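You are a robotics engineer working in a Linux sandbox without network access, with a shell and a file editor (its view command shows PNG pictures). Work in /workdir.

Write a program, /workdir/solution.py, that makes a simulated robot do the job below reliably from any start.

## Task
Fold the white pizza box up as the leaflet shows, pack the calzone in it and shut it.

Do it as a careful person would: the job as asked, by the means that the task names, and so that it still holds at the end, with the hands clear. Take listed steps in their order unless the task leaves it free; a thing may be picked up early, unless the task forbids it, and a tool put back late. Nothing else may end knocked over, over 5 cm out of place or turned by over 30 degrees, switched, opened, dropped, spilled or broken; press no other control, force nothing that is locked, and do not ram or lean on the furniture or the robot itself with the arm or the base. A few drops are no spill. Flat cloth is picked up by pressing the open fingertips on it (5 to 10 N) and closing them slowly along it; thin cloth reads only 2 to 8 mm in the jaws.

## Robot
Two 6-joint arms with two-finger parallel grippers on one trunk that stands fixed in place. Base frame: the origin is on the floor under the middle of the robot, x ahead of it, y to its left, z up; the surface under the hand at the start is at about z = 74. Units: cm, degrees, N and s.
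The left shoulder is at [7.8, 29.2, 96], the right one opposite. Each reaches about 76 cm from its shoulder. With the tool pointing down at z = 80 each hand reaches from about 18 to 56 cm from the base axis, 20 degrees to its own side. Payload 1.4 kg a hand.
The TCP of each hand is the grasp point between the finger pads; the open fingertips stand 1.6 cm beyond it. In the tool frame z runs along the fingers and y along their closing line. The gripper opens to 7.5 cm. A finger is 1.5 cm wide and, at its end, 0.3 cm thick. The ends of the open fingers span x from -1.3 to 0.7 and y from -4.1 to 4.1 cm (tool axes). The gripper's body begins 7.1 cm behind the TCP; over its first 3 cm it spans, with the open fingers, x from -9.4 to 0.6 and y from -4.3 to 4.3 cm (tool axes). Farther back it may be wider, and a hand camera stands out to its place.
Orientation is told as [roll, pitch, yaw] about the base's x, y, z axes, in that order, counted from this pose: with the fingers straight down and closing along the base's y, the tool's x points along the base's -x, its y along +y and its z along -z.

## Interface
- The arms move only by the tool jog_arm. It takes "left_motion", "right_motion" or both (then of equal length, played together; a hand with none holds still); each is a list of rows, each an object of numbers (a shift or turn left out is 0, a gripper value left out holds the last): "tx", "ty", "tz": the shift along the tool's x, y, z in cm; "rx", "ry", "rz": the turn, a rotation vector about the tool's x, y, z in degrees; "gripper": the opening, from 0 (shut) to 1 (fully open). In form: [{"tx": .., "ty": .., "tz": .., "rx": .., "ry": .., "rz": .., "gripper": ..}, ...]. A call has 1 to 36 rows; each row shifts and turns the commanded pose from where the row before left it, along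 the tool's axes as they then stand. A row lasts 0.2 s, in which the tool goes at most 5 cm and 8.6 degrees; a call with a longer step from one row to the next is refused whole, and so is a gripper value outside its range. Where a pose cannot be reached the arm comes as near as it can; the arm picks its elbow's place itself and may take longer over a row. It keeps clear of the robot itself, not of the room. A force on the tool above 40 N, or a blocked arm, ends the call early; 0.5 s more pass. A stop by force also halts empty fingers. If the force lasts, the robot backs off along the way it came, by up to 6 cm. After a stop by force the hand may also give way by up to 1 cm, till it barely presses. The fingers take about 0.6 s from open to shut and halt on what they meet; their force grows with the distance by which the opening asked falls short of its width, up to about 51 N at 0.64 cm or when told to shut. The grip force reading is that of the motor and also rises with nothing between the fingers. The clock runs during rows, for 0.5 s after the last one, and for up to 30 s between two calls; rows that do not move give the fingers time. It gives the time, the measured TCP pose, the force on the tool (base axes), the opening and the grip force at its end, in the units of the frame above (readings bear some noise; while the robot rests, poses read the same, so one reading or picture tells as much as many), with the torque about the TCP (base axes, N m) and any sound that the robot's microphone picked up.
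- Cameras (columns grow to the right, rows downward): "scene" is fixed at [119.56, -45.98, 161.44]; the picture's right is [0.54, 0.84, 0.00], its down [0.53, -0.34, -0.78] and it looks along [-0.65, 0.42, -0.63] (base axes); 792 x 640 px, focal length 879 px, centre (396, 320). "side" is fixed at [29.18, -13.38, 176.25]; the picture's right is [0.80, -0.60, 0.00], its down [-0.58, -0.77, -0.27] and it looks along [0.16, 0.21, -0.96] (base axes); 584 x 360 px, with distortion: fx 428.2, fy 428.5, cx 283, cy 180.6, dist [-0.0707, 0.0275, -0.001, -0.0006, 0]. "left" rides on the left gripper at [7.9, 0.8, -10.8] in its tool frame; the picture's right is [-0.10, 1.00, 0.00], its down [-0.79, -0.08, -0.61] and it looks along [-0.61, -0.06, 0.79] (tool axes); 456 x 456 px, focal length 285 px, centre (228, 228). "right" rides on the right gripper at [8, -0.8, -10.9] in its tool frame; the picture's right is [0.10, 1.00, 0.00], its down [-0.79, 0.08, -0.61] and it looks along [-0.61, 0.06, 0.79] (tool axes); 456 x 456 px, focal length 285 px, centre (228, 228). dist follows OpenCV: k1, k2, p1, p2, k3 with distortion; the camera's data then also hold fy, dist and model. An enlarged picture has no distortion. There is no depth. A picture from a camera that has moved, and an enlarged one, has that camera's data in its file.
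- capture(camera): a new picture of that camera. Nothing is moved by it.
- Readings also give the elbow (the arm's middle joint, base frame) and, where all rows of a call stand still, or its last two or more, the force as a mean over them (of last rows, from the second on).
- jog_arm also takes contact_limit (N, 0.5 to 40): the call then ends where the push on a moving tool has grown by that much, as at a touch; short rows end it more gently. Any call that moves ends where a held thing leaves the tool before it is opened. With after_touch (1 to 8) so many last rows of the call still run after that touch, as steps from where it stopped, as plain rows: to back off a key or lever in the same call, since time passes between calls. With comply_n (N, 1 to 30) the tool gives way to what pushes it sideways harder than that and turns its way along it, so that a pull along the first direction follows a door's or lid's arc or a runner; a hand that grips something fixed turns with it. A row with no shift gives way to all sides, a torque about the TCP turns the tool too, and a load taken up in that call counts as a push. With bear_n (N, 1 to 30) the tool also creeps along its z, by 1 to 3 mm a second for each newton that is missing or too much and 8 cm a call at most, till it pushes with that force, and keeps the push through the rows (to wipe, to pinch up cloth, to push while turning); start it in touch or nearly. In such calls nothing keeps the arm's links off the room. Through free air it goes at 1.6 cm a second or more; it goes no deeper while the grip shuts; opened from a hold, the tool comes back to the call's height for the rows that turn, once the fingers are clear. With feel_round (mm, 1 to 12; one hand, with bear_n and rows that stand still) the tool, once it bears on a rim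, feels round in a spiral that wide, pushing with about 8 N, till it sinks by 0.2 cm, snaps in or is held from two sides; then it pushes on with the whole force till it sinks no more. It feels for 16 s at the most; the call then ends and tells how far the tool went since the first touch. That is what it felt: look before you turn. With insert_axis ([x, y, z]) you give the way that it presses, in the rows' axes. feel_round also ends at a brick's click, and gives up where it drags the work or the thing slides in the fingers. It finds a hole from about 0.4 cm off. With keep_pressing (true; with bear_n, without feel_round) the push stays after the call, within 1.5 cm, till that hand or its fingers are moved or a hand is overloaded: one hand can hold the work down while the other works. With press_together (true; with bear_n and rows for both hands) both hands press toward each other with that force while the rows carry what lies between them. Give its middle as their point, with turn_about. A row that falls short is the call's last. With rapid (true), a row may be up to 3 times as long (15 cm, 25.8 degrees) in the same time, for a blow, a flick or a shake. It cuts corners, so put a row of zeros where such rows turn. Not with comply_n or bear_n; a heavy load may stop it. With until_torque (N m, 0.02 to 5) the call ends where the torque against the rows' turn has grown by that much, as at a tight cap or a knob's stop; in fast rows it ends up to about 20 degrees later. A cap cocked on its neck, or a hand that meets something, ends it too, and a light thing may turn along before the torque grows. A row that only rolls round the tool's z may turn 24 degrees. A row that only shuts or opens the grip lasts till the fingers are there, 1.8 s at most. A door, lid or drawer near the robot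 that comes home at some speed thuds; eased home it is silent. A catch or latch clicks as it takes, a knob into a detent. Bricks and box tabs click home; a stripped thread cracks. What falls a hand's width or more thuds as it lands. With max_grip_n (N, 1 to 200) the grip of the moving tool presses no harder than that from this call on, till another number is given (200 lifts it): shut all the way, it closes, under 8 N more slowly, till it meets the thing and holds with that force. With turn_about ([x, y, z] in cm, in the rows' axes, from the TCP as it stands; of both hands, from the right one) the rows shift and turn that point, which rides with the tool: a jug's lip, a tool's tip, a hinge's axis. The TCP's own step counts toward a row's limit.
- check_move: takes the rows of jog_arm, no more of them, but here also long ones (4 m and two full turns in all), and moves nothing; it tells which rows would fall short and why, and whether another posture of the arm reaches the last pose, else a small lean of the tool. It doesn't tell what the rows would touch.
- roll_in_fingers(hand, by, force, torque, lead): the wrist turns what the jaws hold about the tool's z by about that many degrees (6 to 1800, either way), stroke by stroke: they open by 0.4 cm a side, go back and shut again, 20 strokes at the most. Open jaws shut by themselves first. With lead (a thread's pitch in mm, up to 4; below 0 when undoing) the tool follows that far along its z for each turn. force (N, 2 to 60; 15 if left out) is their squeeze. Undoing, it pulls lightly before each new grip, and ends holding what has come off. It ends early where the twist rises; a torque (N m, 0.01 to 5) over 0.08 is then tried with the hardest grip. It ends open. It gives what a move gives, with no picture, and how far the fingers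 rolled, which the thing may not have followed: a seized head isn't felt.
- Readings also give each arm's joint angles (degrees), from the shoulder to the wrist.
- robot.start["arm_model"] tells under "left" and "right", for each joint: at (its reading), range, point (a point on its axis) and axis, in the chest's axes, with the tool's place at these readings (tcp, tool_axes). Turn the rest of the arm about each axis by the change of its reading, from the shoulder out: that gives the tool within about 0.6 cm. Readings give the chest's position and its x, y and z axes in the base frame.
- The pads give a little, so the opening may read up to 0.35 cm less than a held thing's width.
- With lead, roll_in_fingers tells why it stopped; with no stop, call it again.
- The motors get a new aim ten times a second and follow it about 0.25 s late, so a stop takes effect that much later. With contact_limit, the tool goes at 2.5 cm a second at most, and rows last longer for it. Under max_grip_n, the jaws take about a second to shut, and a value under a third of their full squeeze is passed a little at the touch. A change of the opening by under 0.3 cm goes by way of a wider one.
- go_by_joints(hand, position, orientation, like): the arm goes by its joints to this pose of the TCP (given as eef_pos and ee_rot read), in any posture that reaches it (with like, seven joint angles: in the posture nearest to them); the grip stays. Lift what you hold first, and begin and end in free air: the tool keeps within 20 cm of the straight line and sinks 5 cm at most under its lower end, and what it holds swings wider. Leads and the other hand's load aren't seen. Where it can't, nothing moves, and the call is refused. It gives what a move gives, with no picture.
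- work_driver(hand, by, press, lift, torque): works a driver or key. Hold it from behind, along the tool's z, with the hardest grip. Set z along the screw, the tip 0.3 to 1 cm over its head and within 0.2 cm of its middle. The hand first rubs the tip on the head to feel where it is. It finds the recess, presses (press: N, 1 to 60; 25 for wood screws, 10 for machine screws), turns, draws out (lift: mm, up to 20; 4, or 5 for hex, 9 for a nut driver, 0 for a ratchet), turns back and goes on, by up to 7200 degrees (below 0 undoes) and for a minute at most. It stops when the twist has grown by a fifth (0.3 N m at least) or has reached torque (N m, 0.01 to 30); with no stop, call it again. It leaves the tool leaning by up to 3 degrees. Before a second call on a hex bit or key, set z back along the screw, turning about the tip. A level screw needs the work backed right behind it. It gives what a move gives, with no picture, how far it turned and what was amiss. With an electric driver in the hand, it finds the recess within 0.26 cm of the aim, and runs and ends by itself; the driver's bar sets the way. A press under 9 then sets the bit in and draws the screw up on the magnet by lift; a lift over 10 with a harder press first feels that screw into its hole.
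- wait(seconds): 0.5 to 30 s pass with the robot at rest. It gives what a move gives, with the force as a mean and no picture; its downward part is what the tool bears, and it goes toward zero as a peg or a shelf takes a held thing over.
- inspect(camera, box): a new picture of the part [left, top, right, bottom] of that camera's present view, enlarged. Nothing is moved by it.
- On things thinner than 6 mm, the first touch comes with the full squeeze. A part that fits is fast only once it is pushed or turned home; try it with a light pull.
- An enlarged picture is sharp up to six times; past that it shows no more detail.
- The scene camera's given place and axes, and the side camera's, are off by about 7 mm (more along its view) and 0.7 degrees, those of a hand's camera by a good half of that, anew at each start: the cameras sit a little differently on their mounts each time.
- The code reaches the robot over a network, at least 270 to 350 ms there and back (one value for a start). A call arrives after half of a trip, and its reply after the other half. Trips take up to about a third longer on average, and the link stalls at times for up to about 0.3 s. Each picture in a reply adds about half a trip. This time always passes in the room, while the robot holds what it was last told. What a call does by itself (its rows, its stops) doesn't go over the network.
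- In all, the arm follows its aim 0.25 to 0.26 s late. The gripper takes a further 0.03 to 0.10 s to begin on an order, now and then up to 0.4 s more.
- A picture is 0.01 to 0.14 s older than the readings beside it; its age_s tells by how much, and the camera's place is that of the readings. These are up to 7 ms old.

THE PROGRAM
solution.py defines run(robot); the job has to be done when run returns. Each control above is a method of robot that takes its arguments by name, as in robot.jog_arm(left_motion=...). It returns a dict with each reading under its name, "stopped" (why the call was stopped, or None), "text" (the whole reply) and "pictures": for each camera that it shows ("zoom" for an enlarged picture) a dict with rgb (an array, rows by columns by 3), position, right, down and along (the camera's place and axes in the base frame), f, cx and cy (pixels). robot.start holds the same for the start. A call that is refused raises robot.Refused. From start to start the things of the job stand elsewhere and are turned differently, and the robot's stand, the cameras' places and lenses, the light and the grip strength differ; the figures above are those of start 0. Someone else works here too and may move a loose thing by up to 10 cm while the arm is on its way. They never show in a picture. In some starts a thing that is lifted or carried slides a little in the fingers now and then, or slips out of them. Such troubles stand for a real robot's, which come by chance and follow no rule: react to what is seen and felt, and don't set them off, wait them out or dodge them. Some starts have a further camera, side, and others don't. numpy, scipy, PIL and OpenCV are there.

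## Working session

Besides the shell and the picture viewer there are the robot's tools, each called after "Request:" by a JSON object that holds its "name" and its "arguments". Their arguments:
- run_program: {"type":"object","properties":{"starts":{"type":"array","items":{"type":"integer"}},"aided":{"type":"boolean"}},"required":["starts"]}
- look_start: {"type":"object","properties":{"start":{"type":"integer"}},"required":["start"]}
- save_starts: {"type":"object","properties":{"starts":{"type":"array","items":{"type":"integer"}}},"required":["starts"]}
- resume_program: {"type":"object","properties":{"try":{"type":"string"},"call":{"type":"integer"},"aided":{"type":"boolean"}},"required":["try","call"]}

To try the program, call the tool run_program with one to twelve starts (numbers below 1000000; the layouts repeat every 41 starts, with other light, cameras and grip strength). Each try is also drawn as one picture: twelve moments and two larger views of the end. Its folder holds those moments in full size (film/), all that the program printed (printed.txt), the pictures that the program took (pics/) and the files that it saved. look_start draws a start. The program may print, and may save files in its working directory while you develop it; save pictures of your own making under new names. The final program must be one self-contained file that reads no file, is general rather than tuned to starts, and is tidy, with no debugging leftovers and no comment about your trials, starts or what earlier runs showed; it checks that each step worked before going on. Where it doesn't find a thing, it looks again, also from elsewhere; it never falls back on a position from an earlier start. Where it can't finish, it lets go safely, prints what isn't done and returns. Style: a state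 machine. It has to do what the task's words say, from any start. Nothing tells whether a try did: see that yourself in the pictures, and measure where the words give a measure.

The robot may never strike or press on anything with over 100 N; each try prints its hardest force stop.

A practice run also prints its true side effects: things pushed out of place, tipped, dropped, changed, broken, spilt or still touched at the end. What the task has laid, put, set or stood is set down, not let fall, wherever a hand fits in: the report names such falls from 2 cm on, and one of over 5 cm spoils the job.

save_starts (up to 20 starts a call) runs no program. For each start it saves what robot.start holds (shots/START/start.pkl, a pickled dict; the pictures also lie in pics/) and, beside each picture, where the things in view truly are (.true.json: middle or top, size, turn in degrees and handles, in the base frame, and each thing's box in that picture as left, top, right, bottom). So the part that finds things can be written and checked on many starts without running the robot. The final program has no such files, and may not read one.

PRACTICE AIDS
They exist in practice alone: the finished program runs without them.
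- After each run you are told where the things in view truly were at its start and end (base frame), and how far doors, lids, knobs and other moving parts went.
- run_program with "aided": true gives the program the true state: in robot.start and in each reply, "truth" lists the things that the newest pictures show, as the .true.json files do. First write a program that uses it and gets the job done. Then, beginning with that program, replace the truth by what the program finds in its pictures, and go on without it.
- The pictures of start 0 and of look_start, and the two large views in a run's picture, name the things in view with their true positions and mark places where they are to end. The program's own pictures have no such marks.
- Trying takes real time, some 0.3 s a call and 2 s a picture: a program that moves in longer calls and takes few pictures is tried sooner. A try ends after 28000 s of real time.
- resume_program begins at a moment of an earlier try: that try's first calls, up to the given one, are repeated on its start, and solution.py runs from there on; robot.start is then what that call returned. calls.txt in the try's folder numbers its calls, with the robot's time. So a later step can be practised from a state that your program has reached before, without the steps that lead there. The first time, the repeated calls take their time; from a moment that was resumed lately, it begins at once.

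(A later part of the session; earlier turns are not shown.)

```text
truly, at the end (base frame, cm): white pizza box middle [38.6, -1.9, 74.1], turned 18.0 degrees; calzone middle [38.6, -1.2, 75.8], turned -160.0 degrees; white pizza box inside top [38.6, -1.7, 74.3], turned 18.0 degrees; pizza box leaflet middle [54.8, 45.6, 87.3], turned -36.0 degrees; white pizza box left front ear middle [36.0, -12.1, 76.8], turned to 89.6 degrees (shut 90.0, open 0.0); white pizza box wall top middle [41.4, -10.3, 79.5], turned to 83.8 degrees (shut 90.0, open 0.0)
truly, parts that move: white pizza box inner wall turns from 90 (shut) to 0 (open) degrees: -0 at the start, -0 to 135.5 on the way, 95.4 at the end; white pizza box left front ear turns from 90 (shut) to 0 (open) degrees: -0 at the start, -38.9 to 157.2 on the way, 89.6 at the end; white pizza box wall top turns from 90 (shut) to 0 (open) degrees: -0 at the start, -1.2 to 88.1 on the way, 83.8 at the end; white pizza box front wall turns from 90 (shut) to 0 (open) degrees: -0 at the start, -0.2 to 90.6 on the way, 89.5 at the end; white pizza box right side turns from 90 (shut) to 0 (open) degrees: 0 at the start, 0 to 160.2 on the way, 91.2 at the end; white pizza box right front ear turns from 90 (shut) to 0 (open) degrees: -0 at the start, -76.2 to 154.9 on the way, 89.6 at the end; white pizza box right back ear turns from 90 (shut) to 0 (open) degrees: 0 at the start, -76.1 to 155.6 on the way, 89.6 at the end; white pizza box back wall turns from 90 (shut) to 0 (open) degrees: -0 at the start, -0.4 to 90.5 on the way, 87.8 at the end

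start 262: the program ran to its end; ended at 838 s after 413 calls; force stops 0; side effects: takeout box is still touched; takeout box front is still touched; takeout box inner is still touched; picture: runs/095_start262/film.png
truly, at the start (base frame, cm): white pizza box middle [35.1, 16.4, 74.1], turned -17.0 degrees; calzone middle [54.6, -19.5, 76.7], turned 132.0 degrees; white pizza box inside top [35.2, 16.6, 74.3], turned -17.0 degrees; white pizza box back wall middle [38.6, 27.7, 74.1], turned to -0.0 degrees (shut 90.0, open 0.0); white pizza box left side middle [24.3, 19.8, 74.1], turned to 0.0 degrees (shut 90.0, open 0.0); white pizza box left back ear middle [27.8, 31.0, 74.1], turned to 0.0 degrees (shut 90.0, open 0.0); white pizza box right side middle [45.9, 13.1, 74.1], turned to 0.0 degrees (shut 90.0, open 0.0); white pizza box front wall middle [31.6, 5.1, 74.1], turned to -0.0 degrees (shut 90.0, open 0.0); white pizza box right back ear middle [49.4, 24.3, 74.1], turned to 0.0 degrees (shut 90.0, open 0.0); white pizza box left front ear middle [20.8, 8.5, 74.1], turned to -0.0 degrees (shut 90.0, open 0.0); white pizza box wall top middle [30.7, 2.3, 74.1], turned to -0.0 degrees (shut 90.0, open 0.0); white pizza box lid middle [42.0, 38.5, 74.1], turned to 0.0 degrees (shut 90.0, open 0.0); white pizza box left lid wing middle [32.2, 41.9, 74.1], turned to 0.0 degrees (shut 90.0, open 0.0); white pizza box right front ear middle [42.4, 1.8, 74.1], turned to -0.0 degrees (shut 90.0, open 0.0); white pizza box inner wall middle [29.8, -0.5, 74.1], turned to -0.0 degrees (shut 90.0, open 0.0); white pizza box right lid wing middle [51.9, 35.8, 74.1], turned to 0.0 degrees (shut 90.0, open 0.0)
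truly, at the end (base frame, cm): white pizza box middle [37.8, 41.4, 74.1], turned -17.0 degrees; calzone middle [54.6, -19.5, 76.7], turned 132.0 degrees; white pizza box inside top [37.9, 41.6, 74.3], turned -17.0 degrees; white pizza box front wall middle [34.3, 30.1, 74.1], turned to -0.0 degrees (shut 90.0, open 0.0); white pizza box left front ear middle [23.8, 33.5, 75.3], turned to 0.1 degrees (shut 90.0, open 0.0); white pizza box wall top middle [33.4, 27.3, 74.1], turned to 0.0 degrees (shut 90.0, open 0.0); white pizza box inner wall middle [32.5, 24.5, 74.7], turned to 11.9 degrees (shut 90.0, open 0.0); white pizza box right side middle [48.6, 38.0, 74.2], turned to 0.3 degrees (shut 90.0, open 0.0); white pizza box back wall middle [41.4, 52.7, 74.1], turned to 0.0 degrees (shut 90.0, open 0.0); white pizza box right back ear middle [52.1, 49.3, 74.2], turned to 0.4 degrees (shut 90.0, open 0.0); white pizza box left side middle [27.3, 44.7, 75.4], turned to 26.8 degrees (shut 90.0, open 0.0); white pizza box right front ear middle [45.1, 26.8, 74.2], turned to 0.3 degrees (shut 90.0, open 0.0); white pizza box left back ear middle [30.8, 55.9, 75.3], turned to 0.1 degrees (shut 90.0, open 0.0); white pizza box lid middle [44.7, 63.5, 74.2], turned to -0.0 degrees (shut 90.0, open 0.0); white pizza box right lid wing middle [54.6, 60.8, 74.2], turned to 0.3 degrees (shut 90.0, open 0.0); white pizza box left lid wing middle [35.0, 66.9, 74.2], turned to 0.1 degrees (shut 90.0, open 0.0)
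truly, parts that move: white pizza box back wall turns from 90 (shut) to 0 (open) degrees: -0 at the start, -0 to 0.2 on the way, 0 at the end; white pizza box left side turns from 90 (shut) to 0 (open) degrees: 0 at the start, 0 to 61 on the way, 26.8 at the end; white pizza box left back ear turns from 90 (shut) to 0 (open) degrees: 0 at the start, 0 to 0.2 on the way, 0.1 at the end; white pizza box right side turns from 90 (shut) to 0 (open) degrees: 0 at the start, 0 to 0.3 on the way, 0.3 at the end; white pizza box front wall turns from 90 (shut) to 0 (open) degrees: -0 at the start, -0.9 to 0.2 on the way, -0 at the end; white pizza box right back ear turns from 90 (shut) to 0 (open) degrees: 0 at the start, 0 to 0.4 on the way, 0.4 at the end; white pizza box left front ear turns from 90 (shut) to 0 (open) degrees: -0 at the start, -0 to 0.3 on the way, 0.1 at the end; white pizza box wall top turns from 90 (shut) to 0 (open) degrees: -0 at the start, -0.4 to 9.7 on the way, 0 at the end

start 265: the program ran to its end; ended at 1577 s after 811 calls; force stops 0; side effects: none; picture: runs/095_start265/film.png
truly, at the start (base frame, cm): white pizza box middle [39.1, 8.4, 74.1], turned 21.0 degrees; calzone middle [57.7, -17.8, 76.7], turned 77.0 degrees; white pizza box inside top [39.0, 8.6, 74.3], turned 21.0 degrees; white pizza box left back ear middle [24.3, 15.3, 74.1], turned to 0.0 degrees (shut 90.0, open 0.0); white pizza box back wall middle [34.8, 19.4, 74.1], turned to -0.0 degrees (shut 90.0, open 0.0); white pizza box left side middle [28.6, 4.3, 74.1], turned to 0.0 degrees (shut 90.0, open 0.0); white pizza box left lid wing middle [21.0, 26.5, 74.1], turned to 0.0 degrees (shut 90.0, open 0.0); white pizza box lid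 middle [30.7, 30.0, 74.1], turned to 0.0 degrees (shut 90.0, open 0.0); white pizza box right back ear middle [45.3, 23.5, 74.1], turned to 0.0 degrees (shut 90.0, open 0.0); white pizza box right side middle [49.6, 12.6, 74.1], turned to 0.0 degrees (shut 90.0, open 0.0); white pizza box left front ear middle [32.9, -6.6, 74.1], turned to -0.0 degrees (shut 90.0, open 0.0); white pizza box front wall middle [43.4, -2.6, 74.1], turned to -0.0 degrees (shut 90.0, open 0.0); white pizza box wall top middle [44.5, -5.4, 74.1], turned to -0.0 degrees (shut 90.0, open 0.0); white pizza box right lid wing middle [40.1, 34.0, 74.2], turned to 0.0 degrees (shut 90.0, open 0.0); white pizza box right front ear middle [53.9, 1.6, 74.2], turned to 0.0 degrees (shut 90.0, open 0.0); white pizza box inner wall middle [45.6, -8.1, 74.1], turned to -0.0 degrees (shut 90.0, open 0.0)
truly, at the end (base frame, cm): white pizza box middle [35.8, -12.8, 74.1], turned -21.0 degrees; calzone middle [35.4, -12.7, 75.8], turned 157.0 degrees; white pizza box inside top [35.8, -12.6, 74.3], turned -21.0 degrees; white pizza box lid middle [36.0, -12.1, 79.1], turned to 94.3 degrees (shut 90.0, open 0.0); white pizza box back wall middle [39.1, -4.1, 76.8], turned to 87.8 degrees (shut 90.0, open 0.0); white pizza box left back ear middle [33.6, -2.5, 76.8], turned to 89.5 degrees (shut 90.0, open 0.0); white pizza box right back ear middle [44.2, -6.6, 76.8], turned to 89.5 degrees (shut 90.0, open 0.0); white pizza box left lid wing middle [28.4, -9.5, 77.0], turned to 93.6 degrees (shut 90.0, open 0.0); white pizza box left side middle [27.7, -9.7, 76.8], turned to 89.7 degrees (shut 90.0, open 0.0); white pizza box right lid wing middle [43.4, -15.2, 77.1], turned to 95.5 degrees (shut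 90.0, open 0.0); white pizza box right side middle [43.8, -15.9, 76.8], turned to 90.9 degrees (shut 90.0, open 0.0); white pizza box wall top middle [32.6, -21.0, 79.4], turned to 92.5 degrees (shut 90.0, open 0.0); white pizza box lid flap middle [32.9, -20.3, 76.6], turned to 85.5 degrees (shut 90.0, open 0.0); white pizza box inner wall middle [32.7, -20.7, 76.8], turned to 86.7 degrees (shut 90.0, open 0.0); white pizza box front wall middle [32.5, -21.3, 76.8], turned to 89.5 degrees (shut 90.0, open 0.0); white pizza box left front ear middle [27.2, -19.0, 76.8], turned to 89.6 degrees (shut 90.0, open 0.0)
truly, parts that move: white pizza box left back ear turns from 90 (shut) to 0 (open) degrees: 0 at the start, -71.8 to 151 on the way, 89.5 at the end; white pizza box back wall turns from 90 (shut) to 0 (open) degrees: -0 at the start, -0.6 to 90.5 on the way, 87.8 at the end; white pizza box left side turns from 90 (shut) to 0 (open) degrees: 0 at the start, 0 to 158.8 on the way, 89.7 at the end; white pizza box left lid wing turns from 90 (shut) to 0 (open) degrees: 0 at the start, 0 to 166.7 on the way, 93.6 at the end; white pizza box lid turns from 90 (shut) to 0 (open) degrees: 0 at the start, -2.4 to 94.3 on the way, 94.3 at the end; white pizza box right back ear turns from 90 (shut) to 0 (open) degrees: 0 at the start, -72.8 to 154.3 on the way, 89.5 at the end; white pizza box right side turns from 90 (shut) to 0 (open) degrees: 0 at the start, 0 to 159.2 on the way, 90.9 at the end; white pizza box left front ear turns from 90 (shut) to 0 (open) degrees: -0 at the start, -71.9 to 151.5 on the way, 89.6 at the end

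start 248: the program ran to its end; ended at 1563 s after 815 calls; force stops 0; side effects: none; picture: runs/095_start248/film.png
truly, at the start (base frame, cm): white pizza box middle [37.8, 5.1, 74.1], turned 16.0 degrees; calzone middle [70.5, -13.7, 76.7], turned -47.0 degrees; white pizza box inside top [37.7, 5.3, 74.3], turned 16.0 degrees; white pizza box back wall middle [34.5, 16.5, 74.1], turned to -0.0 degrees (shut 90.0, open 0.0); white pizza box left back ear middle [23.7, 13.3, 74.1], turned to 0.0 degrees (shut 90.0, open 0.0); white pizza box lid middle [31.4, 27.4, 74.1], turned to 0.0 degrees (shut 90.0, open 0.0); white pizza box left lid wing middle [21.5, 24.9, 74.1], turned to 0.0 degrees (shut 90.0, open 0.0); white pizza box left side middle [26.9, 2.0, 74.1], turned to -0.0 degrees (shut 90.0, open 0.0); white pizza box right back ear middle [45.4, 19.5, 74.1], turned to 0.0 degrees (shut 90.0, open 0.0); white pizza box right lid wing middle [41.2, 30.5, 74.1], turned to 0.0 degrees (shut 90.0, open 0.0); white pizza box right side middle [48.6, 8.2, 74.1], turned to 0.0 degrees (shut 90.0, open 0.0); white pizza box lid flap middle [28.5, 37.8, 74.1], turned to 0.0 degrees (shut 90.0, open 0.0); white pizza box front wall middle [41.0, -6.3, 74.1], turned to -0.0 degrees (shut 90.0, open 0.0); white pizza box left front ear middle [30.1, -9.3, 74.1], turned to -0.0 degrees (shut 90.0, open 0.0); white pizza box wall top middle [41.8, -9.1, 74.1], turned to -0.0 degrees (shut 90.0, open 0.0); pizza box leaflet middle [60.5, 33.0, 87.3], turned -54.0 degrees
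truly, at the end (base frame, cm): white pizza box middle [40.3, -9.6, 74.1], turned 19.0 degrees; calzone middle [41.6, -8.5, 75.8], turned 18.0 degrees; white pizza box inside top [40.2, -9.5, 74.3], turned 19.0 degrees; white pizza box left front ear middle [37.8, -19.9, 76.8], turned to 89.6 degrees (shut 90.0, open 0.0); white pizza box wall top middle [43.2, -18.0, 79.5], turned to 88.6 degrees (shut 90.0, open 0.0); pizza box leaflet middle [60.5, 33.0, 87.3], turned -54.0 degrees; white pizza box front wall middle [43.3, -18.3, 76.8], turned to 89.5 degrees (shut 90.0, open 0.0); white pizza box inner wall middle [43.1, -17.6, 76.9], turned to 90.7 degrees (shut 90.0, open 0.0); white pizza box left side middle [32.1, -12.5, 76.8], turned to 89.9 degrees (shut 90.0, open 0.0); white pizza box lid flap middle [42.9, -17.2, 76.6], turned to 85.4 degrees (shut 90.0, open 0.0); white pizza box left lid wing middle [32.7, -11.8, 77.1], turned to 98.7 degrees (shut 90.0, open 0.0); white pizza box lid middle [40.0, -9.0, 79.1], turned to 94.4 degrees (shut 90.0, open 0.0)
truly, parts that move: white pizza box back wall turns from 90 (shut) to 0 (open) degrees: -0 at the start, -0.4 to 90.6 on the way, 87.8 at the end; white pizza box left back ear turns from 90 (shut) to 0 (open) degrees: 0 at the start, -70.5 to 159.5 on the way, 89.5 at the end; white pizza box lid turns from 90 (shut) to 0 (open) degrees: 0 at the start, -4.6 to 94.4 on the way, 94.4 at the end; white pizza box left lid wing turns from 90 (shut) to 0 (open) degrees: 0 at the start, 0 to 165.5 on the way, 98.7 at the end; white pizza box left side turns from 90 (shut) to 0 (open) degrees: -0 at the start, -0 to 158.4 on the way, 89.9 at the end; white pizza box right back ear turns from 90 (shut)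 to 0 (open) degrees: 0 at the start, -45 to 160.9 on the way, 89.6 at the end; white pizza box right lid wing turns from 90 (shut) to 0 (open) degrees: 0 at the start, 0 to 159.3 on the way, 93.7 at the end; white pizza box right side turns from 90 (shut) to 0 (open) degrees: 0 at the start, 0 to 151 on the way, 90 at the end

start 255: the program ran to its end; ended at 1844 s after 960 calls; force stops 2, the hardest at 40 N; side effects: takeout calzone was dropped, not set down; calzone was let fall 8 cm into its place; picture: runs/095_start255/film.png
truly, at the start (base frame, cm): white pizza box middle [51.3, 17.8, 74.1], turned 15.0 degrees; calzone middle [60.4, -15.1, 76.7], turned 172.0 degrees; white pizza box inside top [51.2, 18.0, 74.3], turned 15.0 degrees; white pizza box left back ear middle [37.3, 26.1, 74.1], turned to 0.0 degrees (shut 90.0, open 0.0); white pizza box left side middle [40.4, 14.8, 74.1], turned to 0.0 degrees (shut 90.0, open 0.0); white pizza box left lid wing middle [35.2, 37.7, 74.1], turned to 0.0 degrees (shut 90.0, open 0.0); white pizza box left front ear middle [43.5, 3.5, 74.1], turned to -0.0 degrees (shut 90.0, open 0.0); white pizza box back wall middle [48.2, 29.2, 74.1], turned to -0.0 degrees (shut 90.0, open 0.0); white pizza box lid middle [45.2, 40.1, 74.1], turned to 0.0 degrees (shut 90.0, open 0.0); white pizza box front wall middle [54.4, 6.4, 74.1], turned to -0.0 degrees (shut 90.0, open 0.0); white pizza box wall top middle [55.2, 3.5, 74.1], turned to -0.0 degrees (shut 90.0, open 0.0); white pizza box inner wall middle [56.0, 0.7, 74.1], turned to -0.0 degrees (shut 90.0, open 0.0); white pizza box right back ear middle [59.1, 32.1, 74.1], turned to 0.0 degrees (shut 90.0, open 0.0); white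 pizza box right side middle [62.2, 20.8, 74.1], turned to -0.0 degrees (shut 90.0, open 0.0); white pizza box lid flap middle [42.3, 50.5, 74.1], turned to 0.0 degrees (shut 90.0, open 0.0); white pizza box right lid wing middle [55.0, 43.2, 74.1], turned to 0.0 degrees (shut 90.0, open 0.0)
truly, at the end (base frame, cm): white pizza box middle [43.2, 17.3, 74.1], turned 171.0 degrees; calzone middle [43.5, 17.6, 75.6], turned -119.0 degrees; white pizza box inside top [43.1, 17.1, 74.3], turned 171.0 degrees; white pizza box wall top middle [44.6, 26.0, 79.5], turned to 86.3 degrees (shut 90.0, open 0.0); white pizza box right front ear middle [38.9, 26.9, 76.8], turned to 89.6 degrees (shut 90.0, open 0.0); white pizza box front wall middle [44.6, 26.4, 76.8], turned to 89.5 degrees (shut 90.0, open 0.0); white pizza box inner wall middle [44.5, 25.7, 76.9], turned to 93.0 degrees (shut 90.0, open 0.0); white pizza box right side middle [34.6, 18.7, 76.8], turned to 89.7 degrees (shut 90.0, open 0.0); white pizza box lid flap middle [44.5, 25.2, 76.6], turned to 85.4 degrees (shut 90.0, open 0.0); white pizza box right lid wing middle [35.4, 18.1, 77.1], turned to 99.7 degrees (shut 90.0, open 0.0); white pizza box lid middle [43.1, 16.6, 79.1], turned to 94.4 degrees (shut 90.0, open 0.0); white pizza box left front ear middle [50.3, 25.1, 76.8], turned to 89.6 degrees (shut 90.0, open 0.0); white pizza box right back ear middle [36.1, 9.5, 76.8], turned to 89.5 degrees (shut 90.0, open 0.0); white pizza box left lid wing middle [51.1, 15.6, 77.0], turned to 94.0 degrees (shut 90.0, open 0.0)
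truly, parts that move: white pizza box left back ear turns from 90 (shut) to 0 (open) degrees: 0 at the start, -62 to 159.5 on the way, 89.7 at the end; white pizza box left side turns from 90 (shut) to 0 (open) degrees: 0 at the start, 0 to 155.8 on the way, 89.7 at the end; white pizza box left lid wing turns from 90 (shut) to 0 (open) degrees: 0 at the start, 0 to 161 on the way, 94 at the end; white pizza box left front ear turns from 90 (shut) to 0 (open) degrees: -0 at the start, -62.1 to 150.6 on the way, 89.6 at the end; white pizza box back wall turns from 90 (shut) to 0 (open) degrees: -0 at the start, -3.8 to 90.5 on the way, 87.8 at the end; white pizza box lid turns from 90 (shut) to 0 (open) degrees: 0 at the start, -6.1 to 94.4 on the way, 94.4 at the end; white pizza box front wall turns from 90 (shut) to 0 (open) degrees: -0 at the start, -0.1 to 90.6 on the way, 89.5 at the end; white pizza box wall top turns from 90 (shut) to 0 (open) degrees: -0 at the start, -0.5 to 89.9 on the way, 86.3 at the end

start 256: the program ran to its end; ended at 1041 s after 528 calls; force stops 0; side effects: none; picture: runs/095_start256/film.png
truly, at the start (base frame, cm): white pizza box middle [26.8, 20.2, 74.1], turned 74.0 degrees; calzone middle [47.1, -1.3, 76.7], turned -128.0 degrees; white pizza box inside top [26.6, 20.2, 74.3], turned 74.0 degrees; pizza box leaflet middle [48.2, 41.5, 87.3], turned -45.0 degrees; white pizza box right side middle [29.9, 31.0, 74.1], turned to -0.0 degrees (shut 90.0, open 0.0); white pizza box right front ear middle [41.2, 27.7, 74.1], turned to -0.0 degrees (shut 90.0, open 0.0); white pizza box right back ear middle [18.7, 34.3, 74.1], turned to 0.0 degrees (shut 90.0, open 0.0); white pizza box front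 wall middle [38.1, 16.9, 74.1], turned to -0.0 degrees (shut 90.0, open 0.0); white pizza box wall top middle [41.0, 16.0, 74.1], turned to -0.0 degrees (shut 90.0, open 0.0); white pizza box inner wall middle [43.8, 15.2, 74.1], turned to -0.0 degrees (shut 90.0, open 0.0); white pizza box back wall middle [15.4, 23.5, 74.1], turned to -0.0 degrees (shut 90.0, open 0.0); white pizza box left side middle [23.6, 9.3, 74.1], turned to 0.0 degrees (shut 90.0, open 0.0); white pizza box left front ear middle [34.9, 6.0, 74.1], turned to -0.0 degrees (shut 90.0, open 0.0); white pizza box right lid wing middle [7.1, 36.6, 74.1], turned to 0.0 degrees (shut 90.0, open 0.0); white pizza box left back ear middle [12.3, 12.6, 74.1], turned to 0.0 degrees (shut 90.0, open 0.0); white pizza box lid middle [4.6, 26.6, 74.1], turned to -0.0 degrees (shut 90.0, open 0.0)
truly, at the end (base frame, cm): white pizza box middle [29.9, 18.8, 74.2], turned 55.0 degrees; calzone middle [49.5, -3.1, 76.7], turned -141.0 degrees; white pizza box inside top [29.7, 18.9, 74.3], turned 55.0 degrees; white pizza box right side middle [34.7, 25.8, 76.8], turned to 91.9 degrees (shut 90.0, open 0.0); white pizza box right back ear middle [26.0, 28.3, 76.7], turned to 95.4 degrees (shut 90.0, open 0.0); white pizza box right front ear middle [40.2, 18.5, 76.7], turned to 92.4 degrees (shut 90.0, open 0.0); white pizza box back wall middle [20.1, 25.5, 74.2], turned to -0.0 degrees (shut 90.0, open 0.0); white pizza box left back ear middle [19.5, 18.8, 76.9], turned to 95.4 degrees (shut 90.0, open 0.0); white pizza box front wall middle [39.6, 12.1, 74.2], turned to 0.0 degrees (shut 90.0, open 0.0); white pizza box left front ear middle [33.6, 9.1, 76.9], turned to 94.0 degrees (shut 90.0, open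 0.0); white pizza box left side middle [24.9, 11.6, 76.8], turned to 87.5 degrees (shut 90.0, open 0.0); white pizza box wall top middle [42.0, 10.4, 74.2], turned to 1.0 degrees (shut 90.0, open 0.0); pizza box leaflet middle [49.3, 42.6, 87.3], turned -41.0 degrees; white pizza box inner wall middle [44.2, 8.9, 75.4], turned to 27.1 degrees (shut 90.0, open 0.0); white pizza box right lid wing middle [16.4, 40.6, 74.2], turned to 0.3 degrees (shut 90.0, open 0.0); white pizza box lid middle [10.8, 31.9, 74.1], turned to 0.0 degrees (shut 90.0, open 0.0)
truly, parts that move: white pizza box right side turns from 90 (shut) to 0 (open) degrees: -0 at the start, -0 to 158.7 on the way, 91.9 at the end; white pizza box right front ear turns from 90 (shut) to 0 (open) degrees: -0 at the start, -71.2 to 154.6 on the way, 92.4 at the end; white pizza box right back ear turns from 90 (shut) to 0 (open) degrees: 0 at the start, -71.2 to 159.6 on the way, 95.4 at the end; white pizza box front wall turns from 90 (shut) to 0 (open) degrees: -0 at the start, -3.1 to 2 on the way, 0 at the end; white pizza box wall top turns from 90 (shut) to 0 (open) degrees: -0 at the start, -0.4 to 6.1 on the way, 1 at the end; white pizza box inner wall turns from 90 (shut) to 0 (open) degrees: -0 at the start, -0 to 59.6 on the way, 27.1 at the end; white pizza box back wall turns from 90 (shut) to 0 (open) degrees: -0 at the start, -2 to 0.7 on the way, -0 at the end; white pizza box left side turns from 90 (shut) to 0 (open) degrees: 0 at the start, 0 to 146 on the way, 87.5 at the end

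start 260: the program ran to its end; ended at 1590 s after 854 calls; force stops 0; side effects: none; picture: runs/095_start260/film.png
truly, at the start (base frame, cm): white pizza box middle [39.2, 1.1, 74.1], turned 45.0 degrees; calzone middle [70.5, -17.0, 76.7], turned 92.0 degrees; white pizza box inside top [39.1, 1.2, 74.3], turned 45.0 degrees; white pizza box back wall middle [30.8, 9.4, 74.1], turned to -0.0 degrees (shut 90.0, open 0.0); white pizza box left back ear middle [22.9, 1.4, 74.1], turned to 0.0 degrees (shut 90.0, open 0.0); white pizza box lid middle [22.7, 17.4, 74.1], turned to 0.0 degrees (shut 90.0, open 0.0); white pizza box left lid wing middle [15.3, 10.3, 74.1], turned to 0.0 degrees (shut 90.0, open 0.0); white pizza box right back ear middle [38.8, 17.4, 74.1], turned to 0.0 degrees (shut 90.0, open 0.0); white pizza box right lid wing middle [29.7, 24.9, 74.1], turned to 0.0 degrees (shut 90.0, open 0.0); white pizza box left side middle [31.2, -6.9, 74.1], turned to -0.0 degrees (shut 90.0, open 0.0); white pizza box lid flap middle [15.0, 25.0, 74.1], turned to 0.0 degrees (shut 90.0, open 0.0); white pizza box right side middle [47.1, 9.2, 74.1], turned to 0.0 degrees (shut 90.0, open 0.0); white pizza box front wall middle [47.6, -7.2, 74.1], turned to -0.0 degrees (shut 90.0, open 0.0); white pizza box left front ear middle [39.6, -15.2, 74.1], turned to -0.0 degrees (shut 90.0, open 0.0); white pizza box wall top middle [49.7, -9.3, 74.1], turned to -0.0 degrees (shut 90.0, open 0.0); white pizza box right front ear middle [55.5, 0.9, 74.1], turned to -0.0 degrees (shut 90.0, open 0.0)
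truly, at the end (base frame, cm): white pizza box middle [40.5, -9.5, 74.1], turned 12.0 degrees; calzone middle [40.5, -8.4, 75.8], turned 108.0 degrees; white pizza box inside top [40.5, -9.3, 74.3], turned 12.0 degrees; white pizza box left front ear middle [36.8, -19.3, 76.8], turned to 89.6 degrees (shut 90.0, open 0.0); white pizza box wall top middle [42.4, -18.1, 79.5], turned to 86.3 degrees (shut 90.0, open 0.0); white pizza box front wall middle [42.5, -18.4, 76.8], turned to 89.5 degrees (shut 90.0, open 0.0); white pizza box inner wall middle [42.3, -17.7, 76.9], turned to 93.0 degrees (shut 90.0, open 0.0); pizza box leaflet middle [61.1, 36.4, 87.3], turned -58.0 degrees; white pizza box lid flap middle [42.2, -17.3, 76.6], turned to 85.4 degrees (shut 90.0, open 0.0); white pizza box left side middle [32.1, -11.3, 76.8], turned to 90.4 degrees (shut 90.0, open 0.0); white pizza box left lid wing middle [32.8, -10.7, 77.1], turned to 100.0 degrees (shut 90.0, open 0.0); white pizza box right front ear middle [47.9, -16.9, 76.7], turned to 89.6 degrees (shut 90.0, open 0.0); white pizza box lid middle [40.4, -8.8, 79.1], turned to 94.4 degrees (shut 90.0, open 0.0)
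truly, parts that move: white pizza box back wall turns from 90 (shut) to 0 (open) degrees: -0 at the start, -0.5 to 90.6 on the way, 87.8 at the end; white pizza box left back ear turns from 90 (shut) to 0 (open) degrees: 0 at the start, -71.9 to 158.9 on the way, 89.5 at the end; white pizza box lid turns from 90 (shut) to 0 (open) degrees: 0 at the start, -2.9 to 94.4 on the way, 94.4 at the end; white pizza box left lid wing turns from 90 (shut) to 0 (open) degrees: 0 at the start, 0 to 167.8 on the way, 100 at the end; white pizza box right back ear turns from 90 (shut) to 0 (open) degrees: 0 at the start, -58.7 to 161.1 on the way, 89.7 at the end; white pizza box right lid wing turns from 90 (shut) to 0 (open) degrees: 0 at the start, 0 to 163.3 on the way, 94.4 at the end; white pizza box left side turns from 90 (shut) to 0 (open) degrees: -0 at the start, -0 to 158.9 on the way, 90.4 at the end; white pizza box lid flap turns from 90 (shut) to 0 (open) degrees: 0 at the start, 0 to 117.3 on the way, 85.4 at the end

start 267: the program ran to its end; ended at 1616 s after 808 calls; force stops 0; side effects: none; picture: runs/095_start267/film.png
truly, at the start (base frame, cm): white pizza box middle [44.7, 6.4, 74.1], turned 65.0 degrees; calzone middle [66.9, -17.8, 76.7], turned 153.0 degrees; white pizza box inside top [44.6, 6.5, 74.3], turned 65.0 degrees; white pizza box right back ear middle [38.8, 21.6, 74.1], turned to 0.0 degrees (shut 90.0, open 0.0); white pizza box back wall middle [34.0, 11.4, 74.1], turned to -0.0 degrees (shut 90.0, open 0.0); white pizza box right lid wing middle [27.7, 25.6, 74.1], turned to 0.0 degrees (shut 90.0, open 0.0); white pizza box left side middle [40.0, -3.8, 74.1], turned to 0.0 degrees (shut 90.0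, open 0.0); white pizza box right side middle [49.4, 16.7, 74.1], turned to -0.0 degrees (shut 90.0, open 0.0); white pizza box lid middle [23.7, 16.1, 74.1], turned to -0.0 degrees (shut 90.0, open 0.0); white pizza box left front ear middle [50.7, -8.7, 74.1], turned to -0.0 degrees (shut 90.0, open 0.0); white pizza box left back ear middle [29.3, 1.1, 74.1], turned to 0.0 degrees (shut 90.0, open 0.0); white pizza box left lid wing middle [19.1, 6.9, 74.1], turned to 0.0 degrees (shut 90.0, open 0.0); white pizza box lid flap middle [13.9, 20.6, 74.1], turned to 0.0 degrees (shut 90.0, open 0.0); white pizza box right front ear middle [60.1, 11.8, 74.1], turned to -0.0 degrees (shut 90.0, open 0.0); white pizza box front wall middle [55.5, 1.5, 74.1], turned to -0.0 degrees (shut 90.0, open 0.0); white pizza box wall top middle [58.2, 0.3, 74.1], turned to -0.0 degrees (shut 90.0, open 0.0)
truly, at the end (base frame, cm): white pizza box middle [41.6, -0.4, 74.1], turned 12.0 degrees; calzone middle [41.9, -0.1, 75.8], turned -178.0 degrees; white pizza box inside top [41.6, -0.2, 74.3], turned 12.0 degrees; white pizza box left front ear middle [37.8, -10.2, 76.8], turned to 89.6 degrees (shut 90.0, open 0.0); white pizza box wall top middle [43.4, -9.0, 79.5], turned to 84.8 degrees (shut 90.0, open 0.0); white pizza box left back ear middle [34.2, 7.2, 76.8], turned to 89.5 degrees (shut 90.0, open 0.0); white pizza box back wall middle [39.8, 8.7, 76.8], turned to 87.8 degrees (shut 90.0, open 0.0)
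truly, parts that move: white pizza box right back ear turns from 90 (shut) to 0 (open) degrees: 0 at the start, -70.9 to 151.4 on the way, 89.5 at the end; white pizza box back wall turns from 90 (shut) to 0 (open) degrees: -0 at the start, -3.2 to 90.5 on the way, 87.8 at the end; white pizza box right lid wing turns from 90 (shut) to 0 (open) degrees: 0 at the start, 0 to 159.3 on the way, 95 at the end; white pizza box left side turns from 90 (shut) to 0 (open) degrees: 0 at the start, 0 to 158.9 on the way, 89.9 at the end; white pizza box right side turns from 90 (shut) to 0 (open) degrees: -0 at the start, -0 to 158.6 on the way, 91.3 at the end; white pizza box lid turns from 90 (shut) to 0 (open) degrees: -0 at the start, -2.4 to 94.4 on the way, 94.4 at the end; white pizza box left front ear turns from 90 (shut) to 0 (open) degrees: -0 at the start, -71.9 to 152.3 on the way, 89.6 at the end; white pizza box left back ear turns from 90 (shut) to 0 (open) degrees: 0 at the start, -71.8 to 162.1 on the way, 89.5 at the end

start 272: the program ran to its end; ended at 1542 s after 786 calls; force stops 0; side effects: none; picture: runs/095_start272/film.png
truly, at the start (base frame, cm): white pizza box middle [30.8, 15.5, 74.1], turned 39.0 degrees; calzone middle [57.1, -13.2, 76.7], turned -12.0 degrees; white pizza box inside top [30.7, 15.7, 74.3], turned 39.0 degrees; white pizza box back wall middle [23.4, 24.7, 74.1], turned to -0.0 degrees (shut 90.0, open 0.0); white pizza box left side middle [22.0, 8.4, 74.1], turned to 0.0 degrees (shut 90.0, open 0.0); white pizza box right side middle [39.6, 22.6, 74.1], turned to 0.0 degrees (shut 90.0, open 0.0); white pizza box left back ear middle [14.6, 17.6, 74.1], turned to 0.0 degrees (shut 90.0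, open 0.0); white pizza box right back ear middle [32.2, 31.8, 74.1], turned to 0.0 degrees (shut 90.0, open 0.0); white pizza box front wall middle [38.2, 6.3, 74.1], turned to -0.0 degrees (shut 90.0, open 0.0); white pizza box wall top middle [40.1, 4.0, 74.1], turned to -0.0 degrees (shut 90.0, open 0.0); white pizza box left front ear middle [29.3, -0.7, 74.1], turned to -0.0 degrees (shut 90.0, open 0.0); white pizza box right front ear middle [47.0, 13.4, 74.1], turned to -0.0 degrees (shut 90.0, open 0.0); white pizza box lid middle [16.3, 33.6, 74.1], turned to 0.0 degrees (shut 90.0, open 0.0); white pizza box inner wall middle [41.9, 1.7, 74.1], turned to -0.0 degrees (shut 90.0, open 0.0); white pizza box left lid wing middle [8.1, 27.4, 74.1], turned to 0.0 degrees (shut 90.0, open 0.0); white pizza box right lid wing middle [24.1, 40.3, 74.1], turned to 0.0 degrees (shut 90.0, open 0.0)
truly, at the end (base frame, cm): white pizza box middle [38.4, 7.4, 74.1], turned 21.0 degrees; calzone middle [39.0, 7.2, 75.8], turned -27.0 degrees; white pizza box inside top [38.4, 7.5, 74.3], turned 21.0 degrees; pizza box leaflet middle [53.8, 36.1, 87.3], turned -50.0 degrees; white pizza box back wall middle [35.2, 16.0, 76.8], turned to 87.9 degrees (shut 90.0, open 0.0); white pizza box right back ear middle [40.7, 17.6, 76.8], turned to 89.7 degrees (shut 90.0, open 0.0); white pizza box left back ear middle [30.0, 13.6, 76.8], turned to 89.5 degrees (shut 90.0, open 0.0); white pizza box lid middle [38.2, 8.0, 79.1], turned to 94.2 degrees (shut 90.0, open 0.0); white pizza box right lid wing middle [45.8, 10.6, 77.0], turned to 94.5 degrees (shut 90.0, open 0.0)
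truly, parts that move: white pizza box back wall turns from 90 (shut) to 0 (open) degrees: -0 at the start, -0.6 to 90.5 on the way, 87.9 at the end; white pizza box left side turns from 90 (shut) to 0 (open) degrees: 0 at the start, 0 to 156.4 on the way, 89.6 at the end; white pizza box right side turns from 90 (shut) to 0 (open) degrees: 0 at the start, 0 to 159.5 on the way, 90.5 at the end; white pizza box left back ear turns from 90 (shut) to 0 (open) degrees: 0 at the start, -64.1 to 148.9 on the way, 89.5 at the end; white pizza box right back ear turns from 90 (shut) to 0 (open) degrees: 0 at the start, -73.8 to 157.5 on the way, 89.7 at the end; white pizza box front wall turns from 90 (shut) to 0 (open) degrees: -0 at the start, -0.2 to 90.7 on the way, 89.5 at the end; white pizza box wall top turns from 90 (shut) to 0 (open) degrees: -0 at the start, -0.5 to 89.1 on the way, 87.8 at the end; white pizza box left front ear turns from 90 (shut) to 0 (open) degrees: -0 at the start, -57.8 to 156 on the way, 89.6 at the end
```

```bash
cd /workdir && ls && wc -l src/*.py && cat fn.sh && cat dev.py && cat batch.py
```

```text
__pycache__
a1.py
a2.py
a3.py
batch.py
cm.pkl
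cmap.py
cmap0.txt
cmap1.txt
cmap_hoist.npy
cmap_iw.npy
cmap_lbe.npy
cmap_lfP.npy
cmap_lfS.npy
cmap_lfe.npy
cmap_lsP.npy
cmap_lsS.npy
cmap_lwP.npy
cmap_lwS.npy
cmap_raise.npy
cmap_rbe.npy
cmap_rfe.npy
cmap_roll.npy
cmap_rsP.npy
cmap_rsS.npy
cmap_rwP.npy
cmap_rwS.npy
cmap_shut.npy
core.py
cshow.py
dev.py
e1.py
e2.py
ed.py
fit22.pkl
fn.sh
kin.py
lay.py
layouts.pkl
lg
lib.py
m1.txt
m2.txt
mk.py
mock.py
mockA.txt
mockB.txt
mz.py
o.py
o1.txt
o2.py
o2.txt
off.py
old
p1.py
p2.py
pics
replay.py
runs
s36.py
shots
snap
solution.py
src
src_094
start0
t1.py
t10.py
t11.py
t12.py
t13.py
t14.py
t15.py
t16.py
t2.py
t3.py
t4.py
t40.py
t41.py
t42.py
t43.py
t44.py
t45.py
t46.py
t47.py
t48.py
t49.py
t5.py
t50.py
t51.py
t52.py
t53.py
t6.py
t7.py
t8.py
t9.py
tools.py
top.py
tr.sh
v
vis.py
whatif.py
why.py
    81 src/a_base.py
   184 src/b_arm.py
   134 src/c_box.py
   136 src/d_hands.py
   244 src/e_plan.py
   223 src/f_work.py
   327 src/g_folds.py
   250 src/h_see.py
   319 src/i_eyes.py
   248 src/j_work.py
   417 src/k_job.py
  2563 total
f () 
{ 
    sed -e 's/; the commanded pose is now the measured one//' -e 's/ cpu[0-9]*//' $1 | tr '\n' ' ' | sed -e 's/ #/\n#/g' -e 's/  */ /g' | cut -c1-${2:-330}
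}
g () { f $1 ${2:-420} | sed -e 's/ aim [0-9]v/ a/g' -e 's/ z([^)]*)//g' -e 's/ d([^)]*)//g' -e 's/ err([^)]*)\( [lr] c\)/\1/g' -e 's/look \([0-9]\)v/L\1/g' -e 's/ box(/ (/g' | grep -v '^#[0-9]* t[0-9]* [A-Z_]* *$'; }
import os
os.environ['OMP_NUM_THREADS']=os.environ['OPENBLAS_NUM_THREADS']='1'
import builtins, pickle, time, traceback, glob
from core import *
import core
cv2.setNumThreads(1)
np.set_printoptions(suppress=True,precision=2,linewidth=200)
def print(*a):
    with open('log.txt','a') as f: builtins.print(*a,file=f)
core.print=print
def short(k): return ''.join(w[0] for w in k.split())
def vec(v,n=1): return '('+' '.join(f'{x:.{n}f}' for x in v)+')'
class Spy:
    def __init__(s,robot): s.r=robot; s.start=robot.start; s.Refused=robot.Refused; s.truth={}; s.n=0; s.pics=0; s.take(robot.start)
    def take(s,r):
        for t in r.get('truth') or []: s.truth[t['name'].replace('white pizza box ','').replace('white pizza ','')]=t
    def __getattr__(s,k):
        if k.startswith('__'): raise AttributeError(k)
        def f(**a):
            r=getattr(s.r,k)(**a); s.n+=1; s.take(r); s.pics+=len(r.get('pictures') or {})
            extra=[l[:200] for l in r['text'].split('\n') if l and not l.startswith(('time','left_','right_','chest','stops so far')) and 'joints allow' not in l]
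            if extra and k in('jog_arm','wait'): print('  !!',s.n,extra)
            return r
        return f
class Stop(Exception): pass
class Dev(Job):
    FIX=False; STOP=None; LIMIT=3400; TROUBLES=99; SHARE=9
    def __init__(s,robot,start=None):
        s.spy=Spy(robot)
        if start: s.spy.start=start
        else: pickle.dump({k:({c:{**p,'rgb':np.zeros(p['rgb'].shape[:2]+(0,),np.uint8)} for c,p in v.items()} if k=='pictures' else v) for k,v in robot.start.items()},open('start.pkl','wb'))
        super().__init__(s.spy); s.gauge=np.zeros(3); s.taken=[]; s.t0=time.process_time(); s.shown={}; s.count=Counter()
        view_of=s.eyes.view_of
        def noted(camera,picture,blocks):
            v=view_of(camera,picture,blocks); s.taken.append(dict(camera=camera,pic=s.spy.pics,reply={k:x for k,x in s.hands.reply.items() if k.endswith(('angles','width'))},blocks=blocks)); return v
        s.eyes.view_of=noted
        for name in STATES: setattr(s,name,s.wrapped(name,getattr(s,name)))
    KEEP=('box','leaflet','board','edge','strokes','contents','gauge','interrupted')
    def wrapped(s,name,f):
        def g():
            if name!='recover' and s.edge is not None:
                s.dump('state',dict(call=s.spy.n,state=name,errors=s.eyes.errors,aim=s.hands.aim,goal=s.hands.goal,**{k:getattr(s,k) for k in s.KEEP}))
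            s.count[name]+=1
            if name==s.STOP or s.hands.reply['time']>s.LIMIT or s.count['recover']>s.TROUBLES or s.count[name]>STATES[name][1]*s.SHARE+1: raise Stop
            if (name,s.spy.n)!=getattr(s,'last',None): print(f"#{s.spy.n} t{s.hands.reply['time']:.0f} cpu{time.process_time()-s.t0:.0f} {name.upper()}")
            r=f()
            if name in('survey','calibrate') and s.box is not None:
                t=s.true(); print('  ',r,'box',vec(numbers_of(s.box)[:3]),'leaf',s.leaflet,'board',s.board,'edge',s.edge and (round(bearing(s.edge[0])),round(s.edge[1],1)))
                s.dump('views',dict(kind=name,taken=s.taken,true=t and numbers_of(t))); s.taken=[]
                if t and name=='calibrate':
                    s.gauge=numbers_of(s.box)[:3]-numbers_of(t)[:3]; print('   gauge',s.gauge)
                if name=='calibrate':
                    for c,e in s.eyes.errors.items(): print('   ',c,vec(e))
            return r
        return g
    def dump(s,file,x):
        with open(file+'.pkl','ab') as f: pickle.dump(x,f)
    def true(s):
        t=s.spy.truth
        if 'box' not in t: return None
        b=t['box']; yaw=b['yaw']
        if 'front wall' in t and 'back wall' in t and abs(b['tilt'])<3:
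            y=bearing(np.array(t['back wall']['pivot'])-t['front wall']['pivot'])-90
            if abs(wrap(y-yaw))<1: yaw=y
        return Box(b['centre'],yaw,{k:v['now'] for k,v in t.items() if 'now' in v})
    def report(s,kind,expected,loose,extra=''):
        t=s.true(); n=len(s.taken)
        s.dump('views',dict(kind=kind,call=s.spy.n,taken=s.taken,expected=numbers_of(expected),loose=loose,got=numbers_of(s.box),true=t and numbers_of(t),gauge=s.gauge,errors=s.eyes.errors)); s.taken=[]
        A=(t or s.box).angles; line=f'   {kind} {n}v'; bad=False
        if t:
            d=numbers_of(s.box)-numbers_of(t); d[:3]-=s.gauge; d[2]=wrap(d[2]); e=dict(zip(NAMES[1:],d[3:])); e['inner wall']+=e.pop('wall top')
            bad=np.abs(d[:2]).max()>1 or abs(d[2])>3 or max(map(abs,e.values()))>10
            line+=f' err{vec(d[:3])}'*bool(np.abs(d[:2]).max()>.25 or abs(d[2])>.8)+''.join(f' E{short(k)}{v:+.0f}' for k,v in e.items() if abs(v)>3.5)+' BAD'*bool(bad)+f" tilt{s.spy.truth['box']['tilt']}"*(s.spy.truth['box']['tilt']>1)
        if kind=='look':
            line+=f' box{vec(numbers_of(s.box)[:3])} '+' '.join(f'{short(k)}={v:.0f}' for k,v in A.items() if abs(v-s.shown.get(k,0))>2.5 or k in loose); s.shown={k:v if abs(v-s.shown.get(k,0))>2.5 or k in loose else s.shown.get(k,0) for k,v in A.items()}
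        print(line+extra)
        if bad and s.FIX: s.box=box_from(numbers_of(t)+np.r_[s.gauge,np.zeros(14)])
    def look(s,expected,loose=()):
        try: super().look(expected,loose)
        finally: s.report('look',expected,loose)
    def aim(s,plan,ways):
        was=s.box; path=None
        try: path=super().aim(plan,ways); return path
        finally: s.report('aim',was,(),f' {plan.hand[0]} c{plan.cost:.1f} z{vec(plan.path[1].axes[:,2]@was.axes)}'+(f' d{vec(path[1].tip-plan.path[1].tip)}' if path else ''))
    def better_place(s,rate):
        t=time.process_time(); r=super().better_place(rate)
        if r: print(f"   goal {vec(numbers_of(r)[:3])} {time.process_time()-t:.0f}s")
        return r
    def carry(s,p): print('   carry'); super().carry(p)
    def slide(s,p): print('   slide'); super().slide(p)
    def see_calzone(s,views,near,span):
        c=super().see_calzone(views,near,span); t=s.spy.truth.get('calzone')
        s.dump('views',dict(kind='calzone',call=s.spy.n,taken=s.taken,near=near,span=span,true=t,errors=s.eyes.errors)); s.taken=[]
        print('   calzone',c and vec(np.r_[c.foot,c.yaw]),t and (t['centre'],t['yaw'])); return c
    def go(s,state='survey'):
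        try: s.run(state)
        except Stop: print('STOPPED')
        except Exception: print(traceback.format_exc())
        print(f"END t{s.hands.reply['time']:.0f} cpu{time.process_time()-s.t0:.0f} calls {s.spy.n} pics {s.spy.pics}")
def records(file):
    with open(file,'rb') as f:
        while True:
            try: yield pickle.load(f)
            except EOFError: return
def resumed(robot,folder,call,cls=Dev):
    folder=glob.glob(f'/workdir/runs/{folder}*')[0]; st=pickle.load(open(folder+'/start.pkl','rb')); pickle.dump(st,open('start.pkl','wb'))
    r=[r for r in records(folder+'/state.pkl') if r['call']==call][0]
    s=cls(robot,st); s.spy.n=call; s.hands.note(robot.start if 'left_joint angles' in robot.start else s.spy.wait(seconds=.5))
    for k in s.KEEP: setattr(s,k,r[k])
    s.eyes.errors=r['errors']; s.hands.aim=r['aim']; s.hands.goal=r['goal']
    if '094_' in folder: s.eyes.errors=pickle.load(open(f'/tmp/err{folder[-3:]}.pkl','rb')); s.box=Box(s.box.middle[:2]-s.gauge[:2],s.box.yaw-s.gauge[2],s.box.angles); s.gauge=s.gauge*0
    s.eyes.relax([])
    if '094_' in folder: [s.hands.settle(h) for h in HANDS]
    return s,r['state']
def traced(s,states,quiet=()):
    """Write the hands' places, and the true angles, after each move of a stroke."""
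    hands=s.hands; play=hands.play; s.on=False
    def g(paths,*a,**k):
        r=play(paths,*a,**k); names=[f.name for f in traceback.extract_stack()]
        if 'travel' in names or 'lookout' in names or 'unpin' in names: return r
        state=[n for n in names if n in STATES or n in('break_crease','slide','carry','sweep','pick_up')][-1]
        seen=state in states
        if seen and (state!='break_crease' or k.get('max_grip_n')==14 or a==(1.0,)): s.spy.capture(camera='scene' if state!='break_crease' else list(paths)[0])
        t=s.true() or s.box; loc=lambda x:vec((x-s.box.middle)@s.box.axes)
        line=f"{s.spy.n} {state}"
        for h in paths:
            p=paths[h][-1]; line+=f" {h[0]} goal{loc(p.tip)} lag{vec((p.tip-hands.pose(h)[0])@s.box.axes)} rot{vec(to_vector(p.axes@hands.pose(h)[1].T)@s.box.axes,0)} f{vec(hands.goal[h].force@s.box.axes,0)} w{hands.opening(h):.2f}"
        if seen:
            line+=' |'+''.join(f' {short(k)}{v:.0f}' for k,v in t.angles.items() if abs(v-s.traced.get(k,0))>1.5); s.traced.update({k:v for k,v in t.angles.items() if abs(v-s.traced.get(k,0))>1.5})
            line+=f" b{vec(np.r_[((t.middle+np.r_[s.gauge[:2],0]-s.box.middle)@s.box.axes)[:2],wrap(t.yaw+s.gauge[2]-s.box.yaw)])}"+f" tilt{s.spy.truth['box']['tilt']}"*(s.spy.truth['box']['tilt']>0.5)
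            c=s.spy.truth.get('calzone')
            if state in('pack','pick_up') and c: line+=f" cz{c['centre']} {c['yaw']} tip{vec(hands.pose(list(paths)[0])[0])}"
        with open('trace.txt','a') as f: builtins.print(line,r or '',file=f)
        return r
    s.traced={}; hands.play=g
import sys; sys.path.insert(0,'/workdir')
from dev import *
def run(robot):
    d=Dev(robot); d.LIMIT=2700; d.TROUBLES=5; d.SHARE=.7; traced(d,['shut_lid','press_lid','pick_up']); d.go()
```

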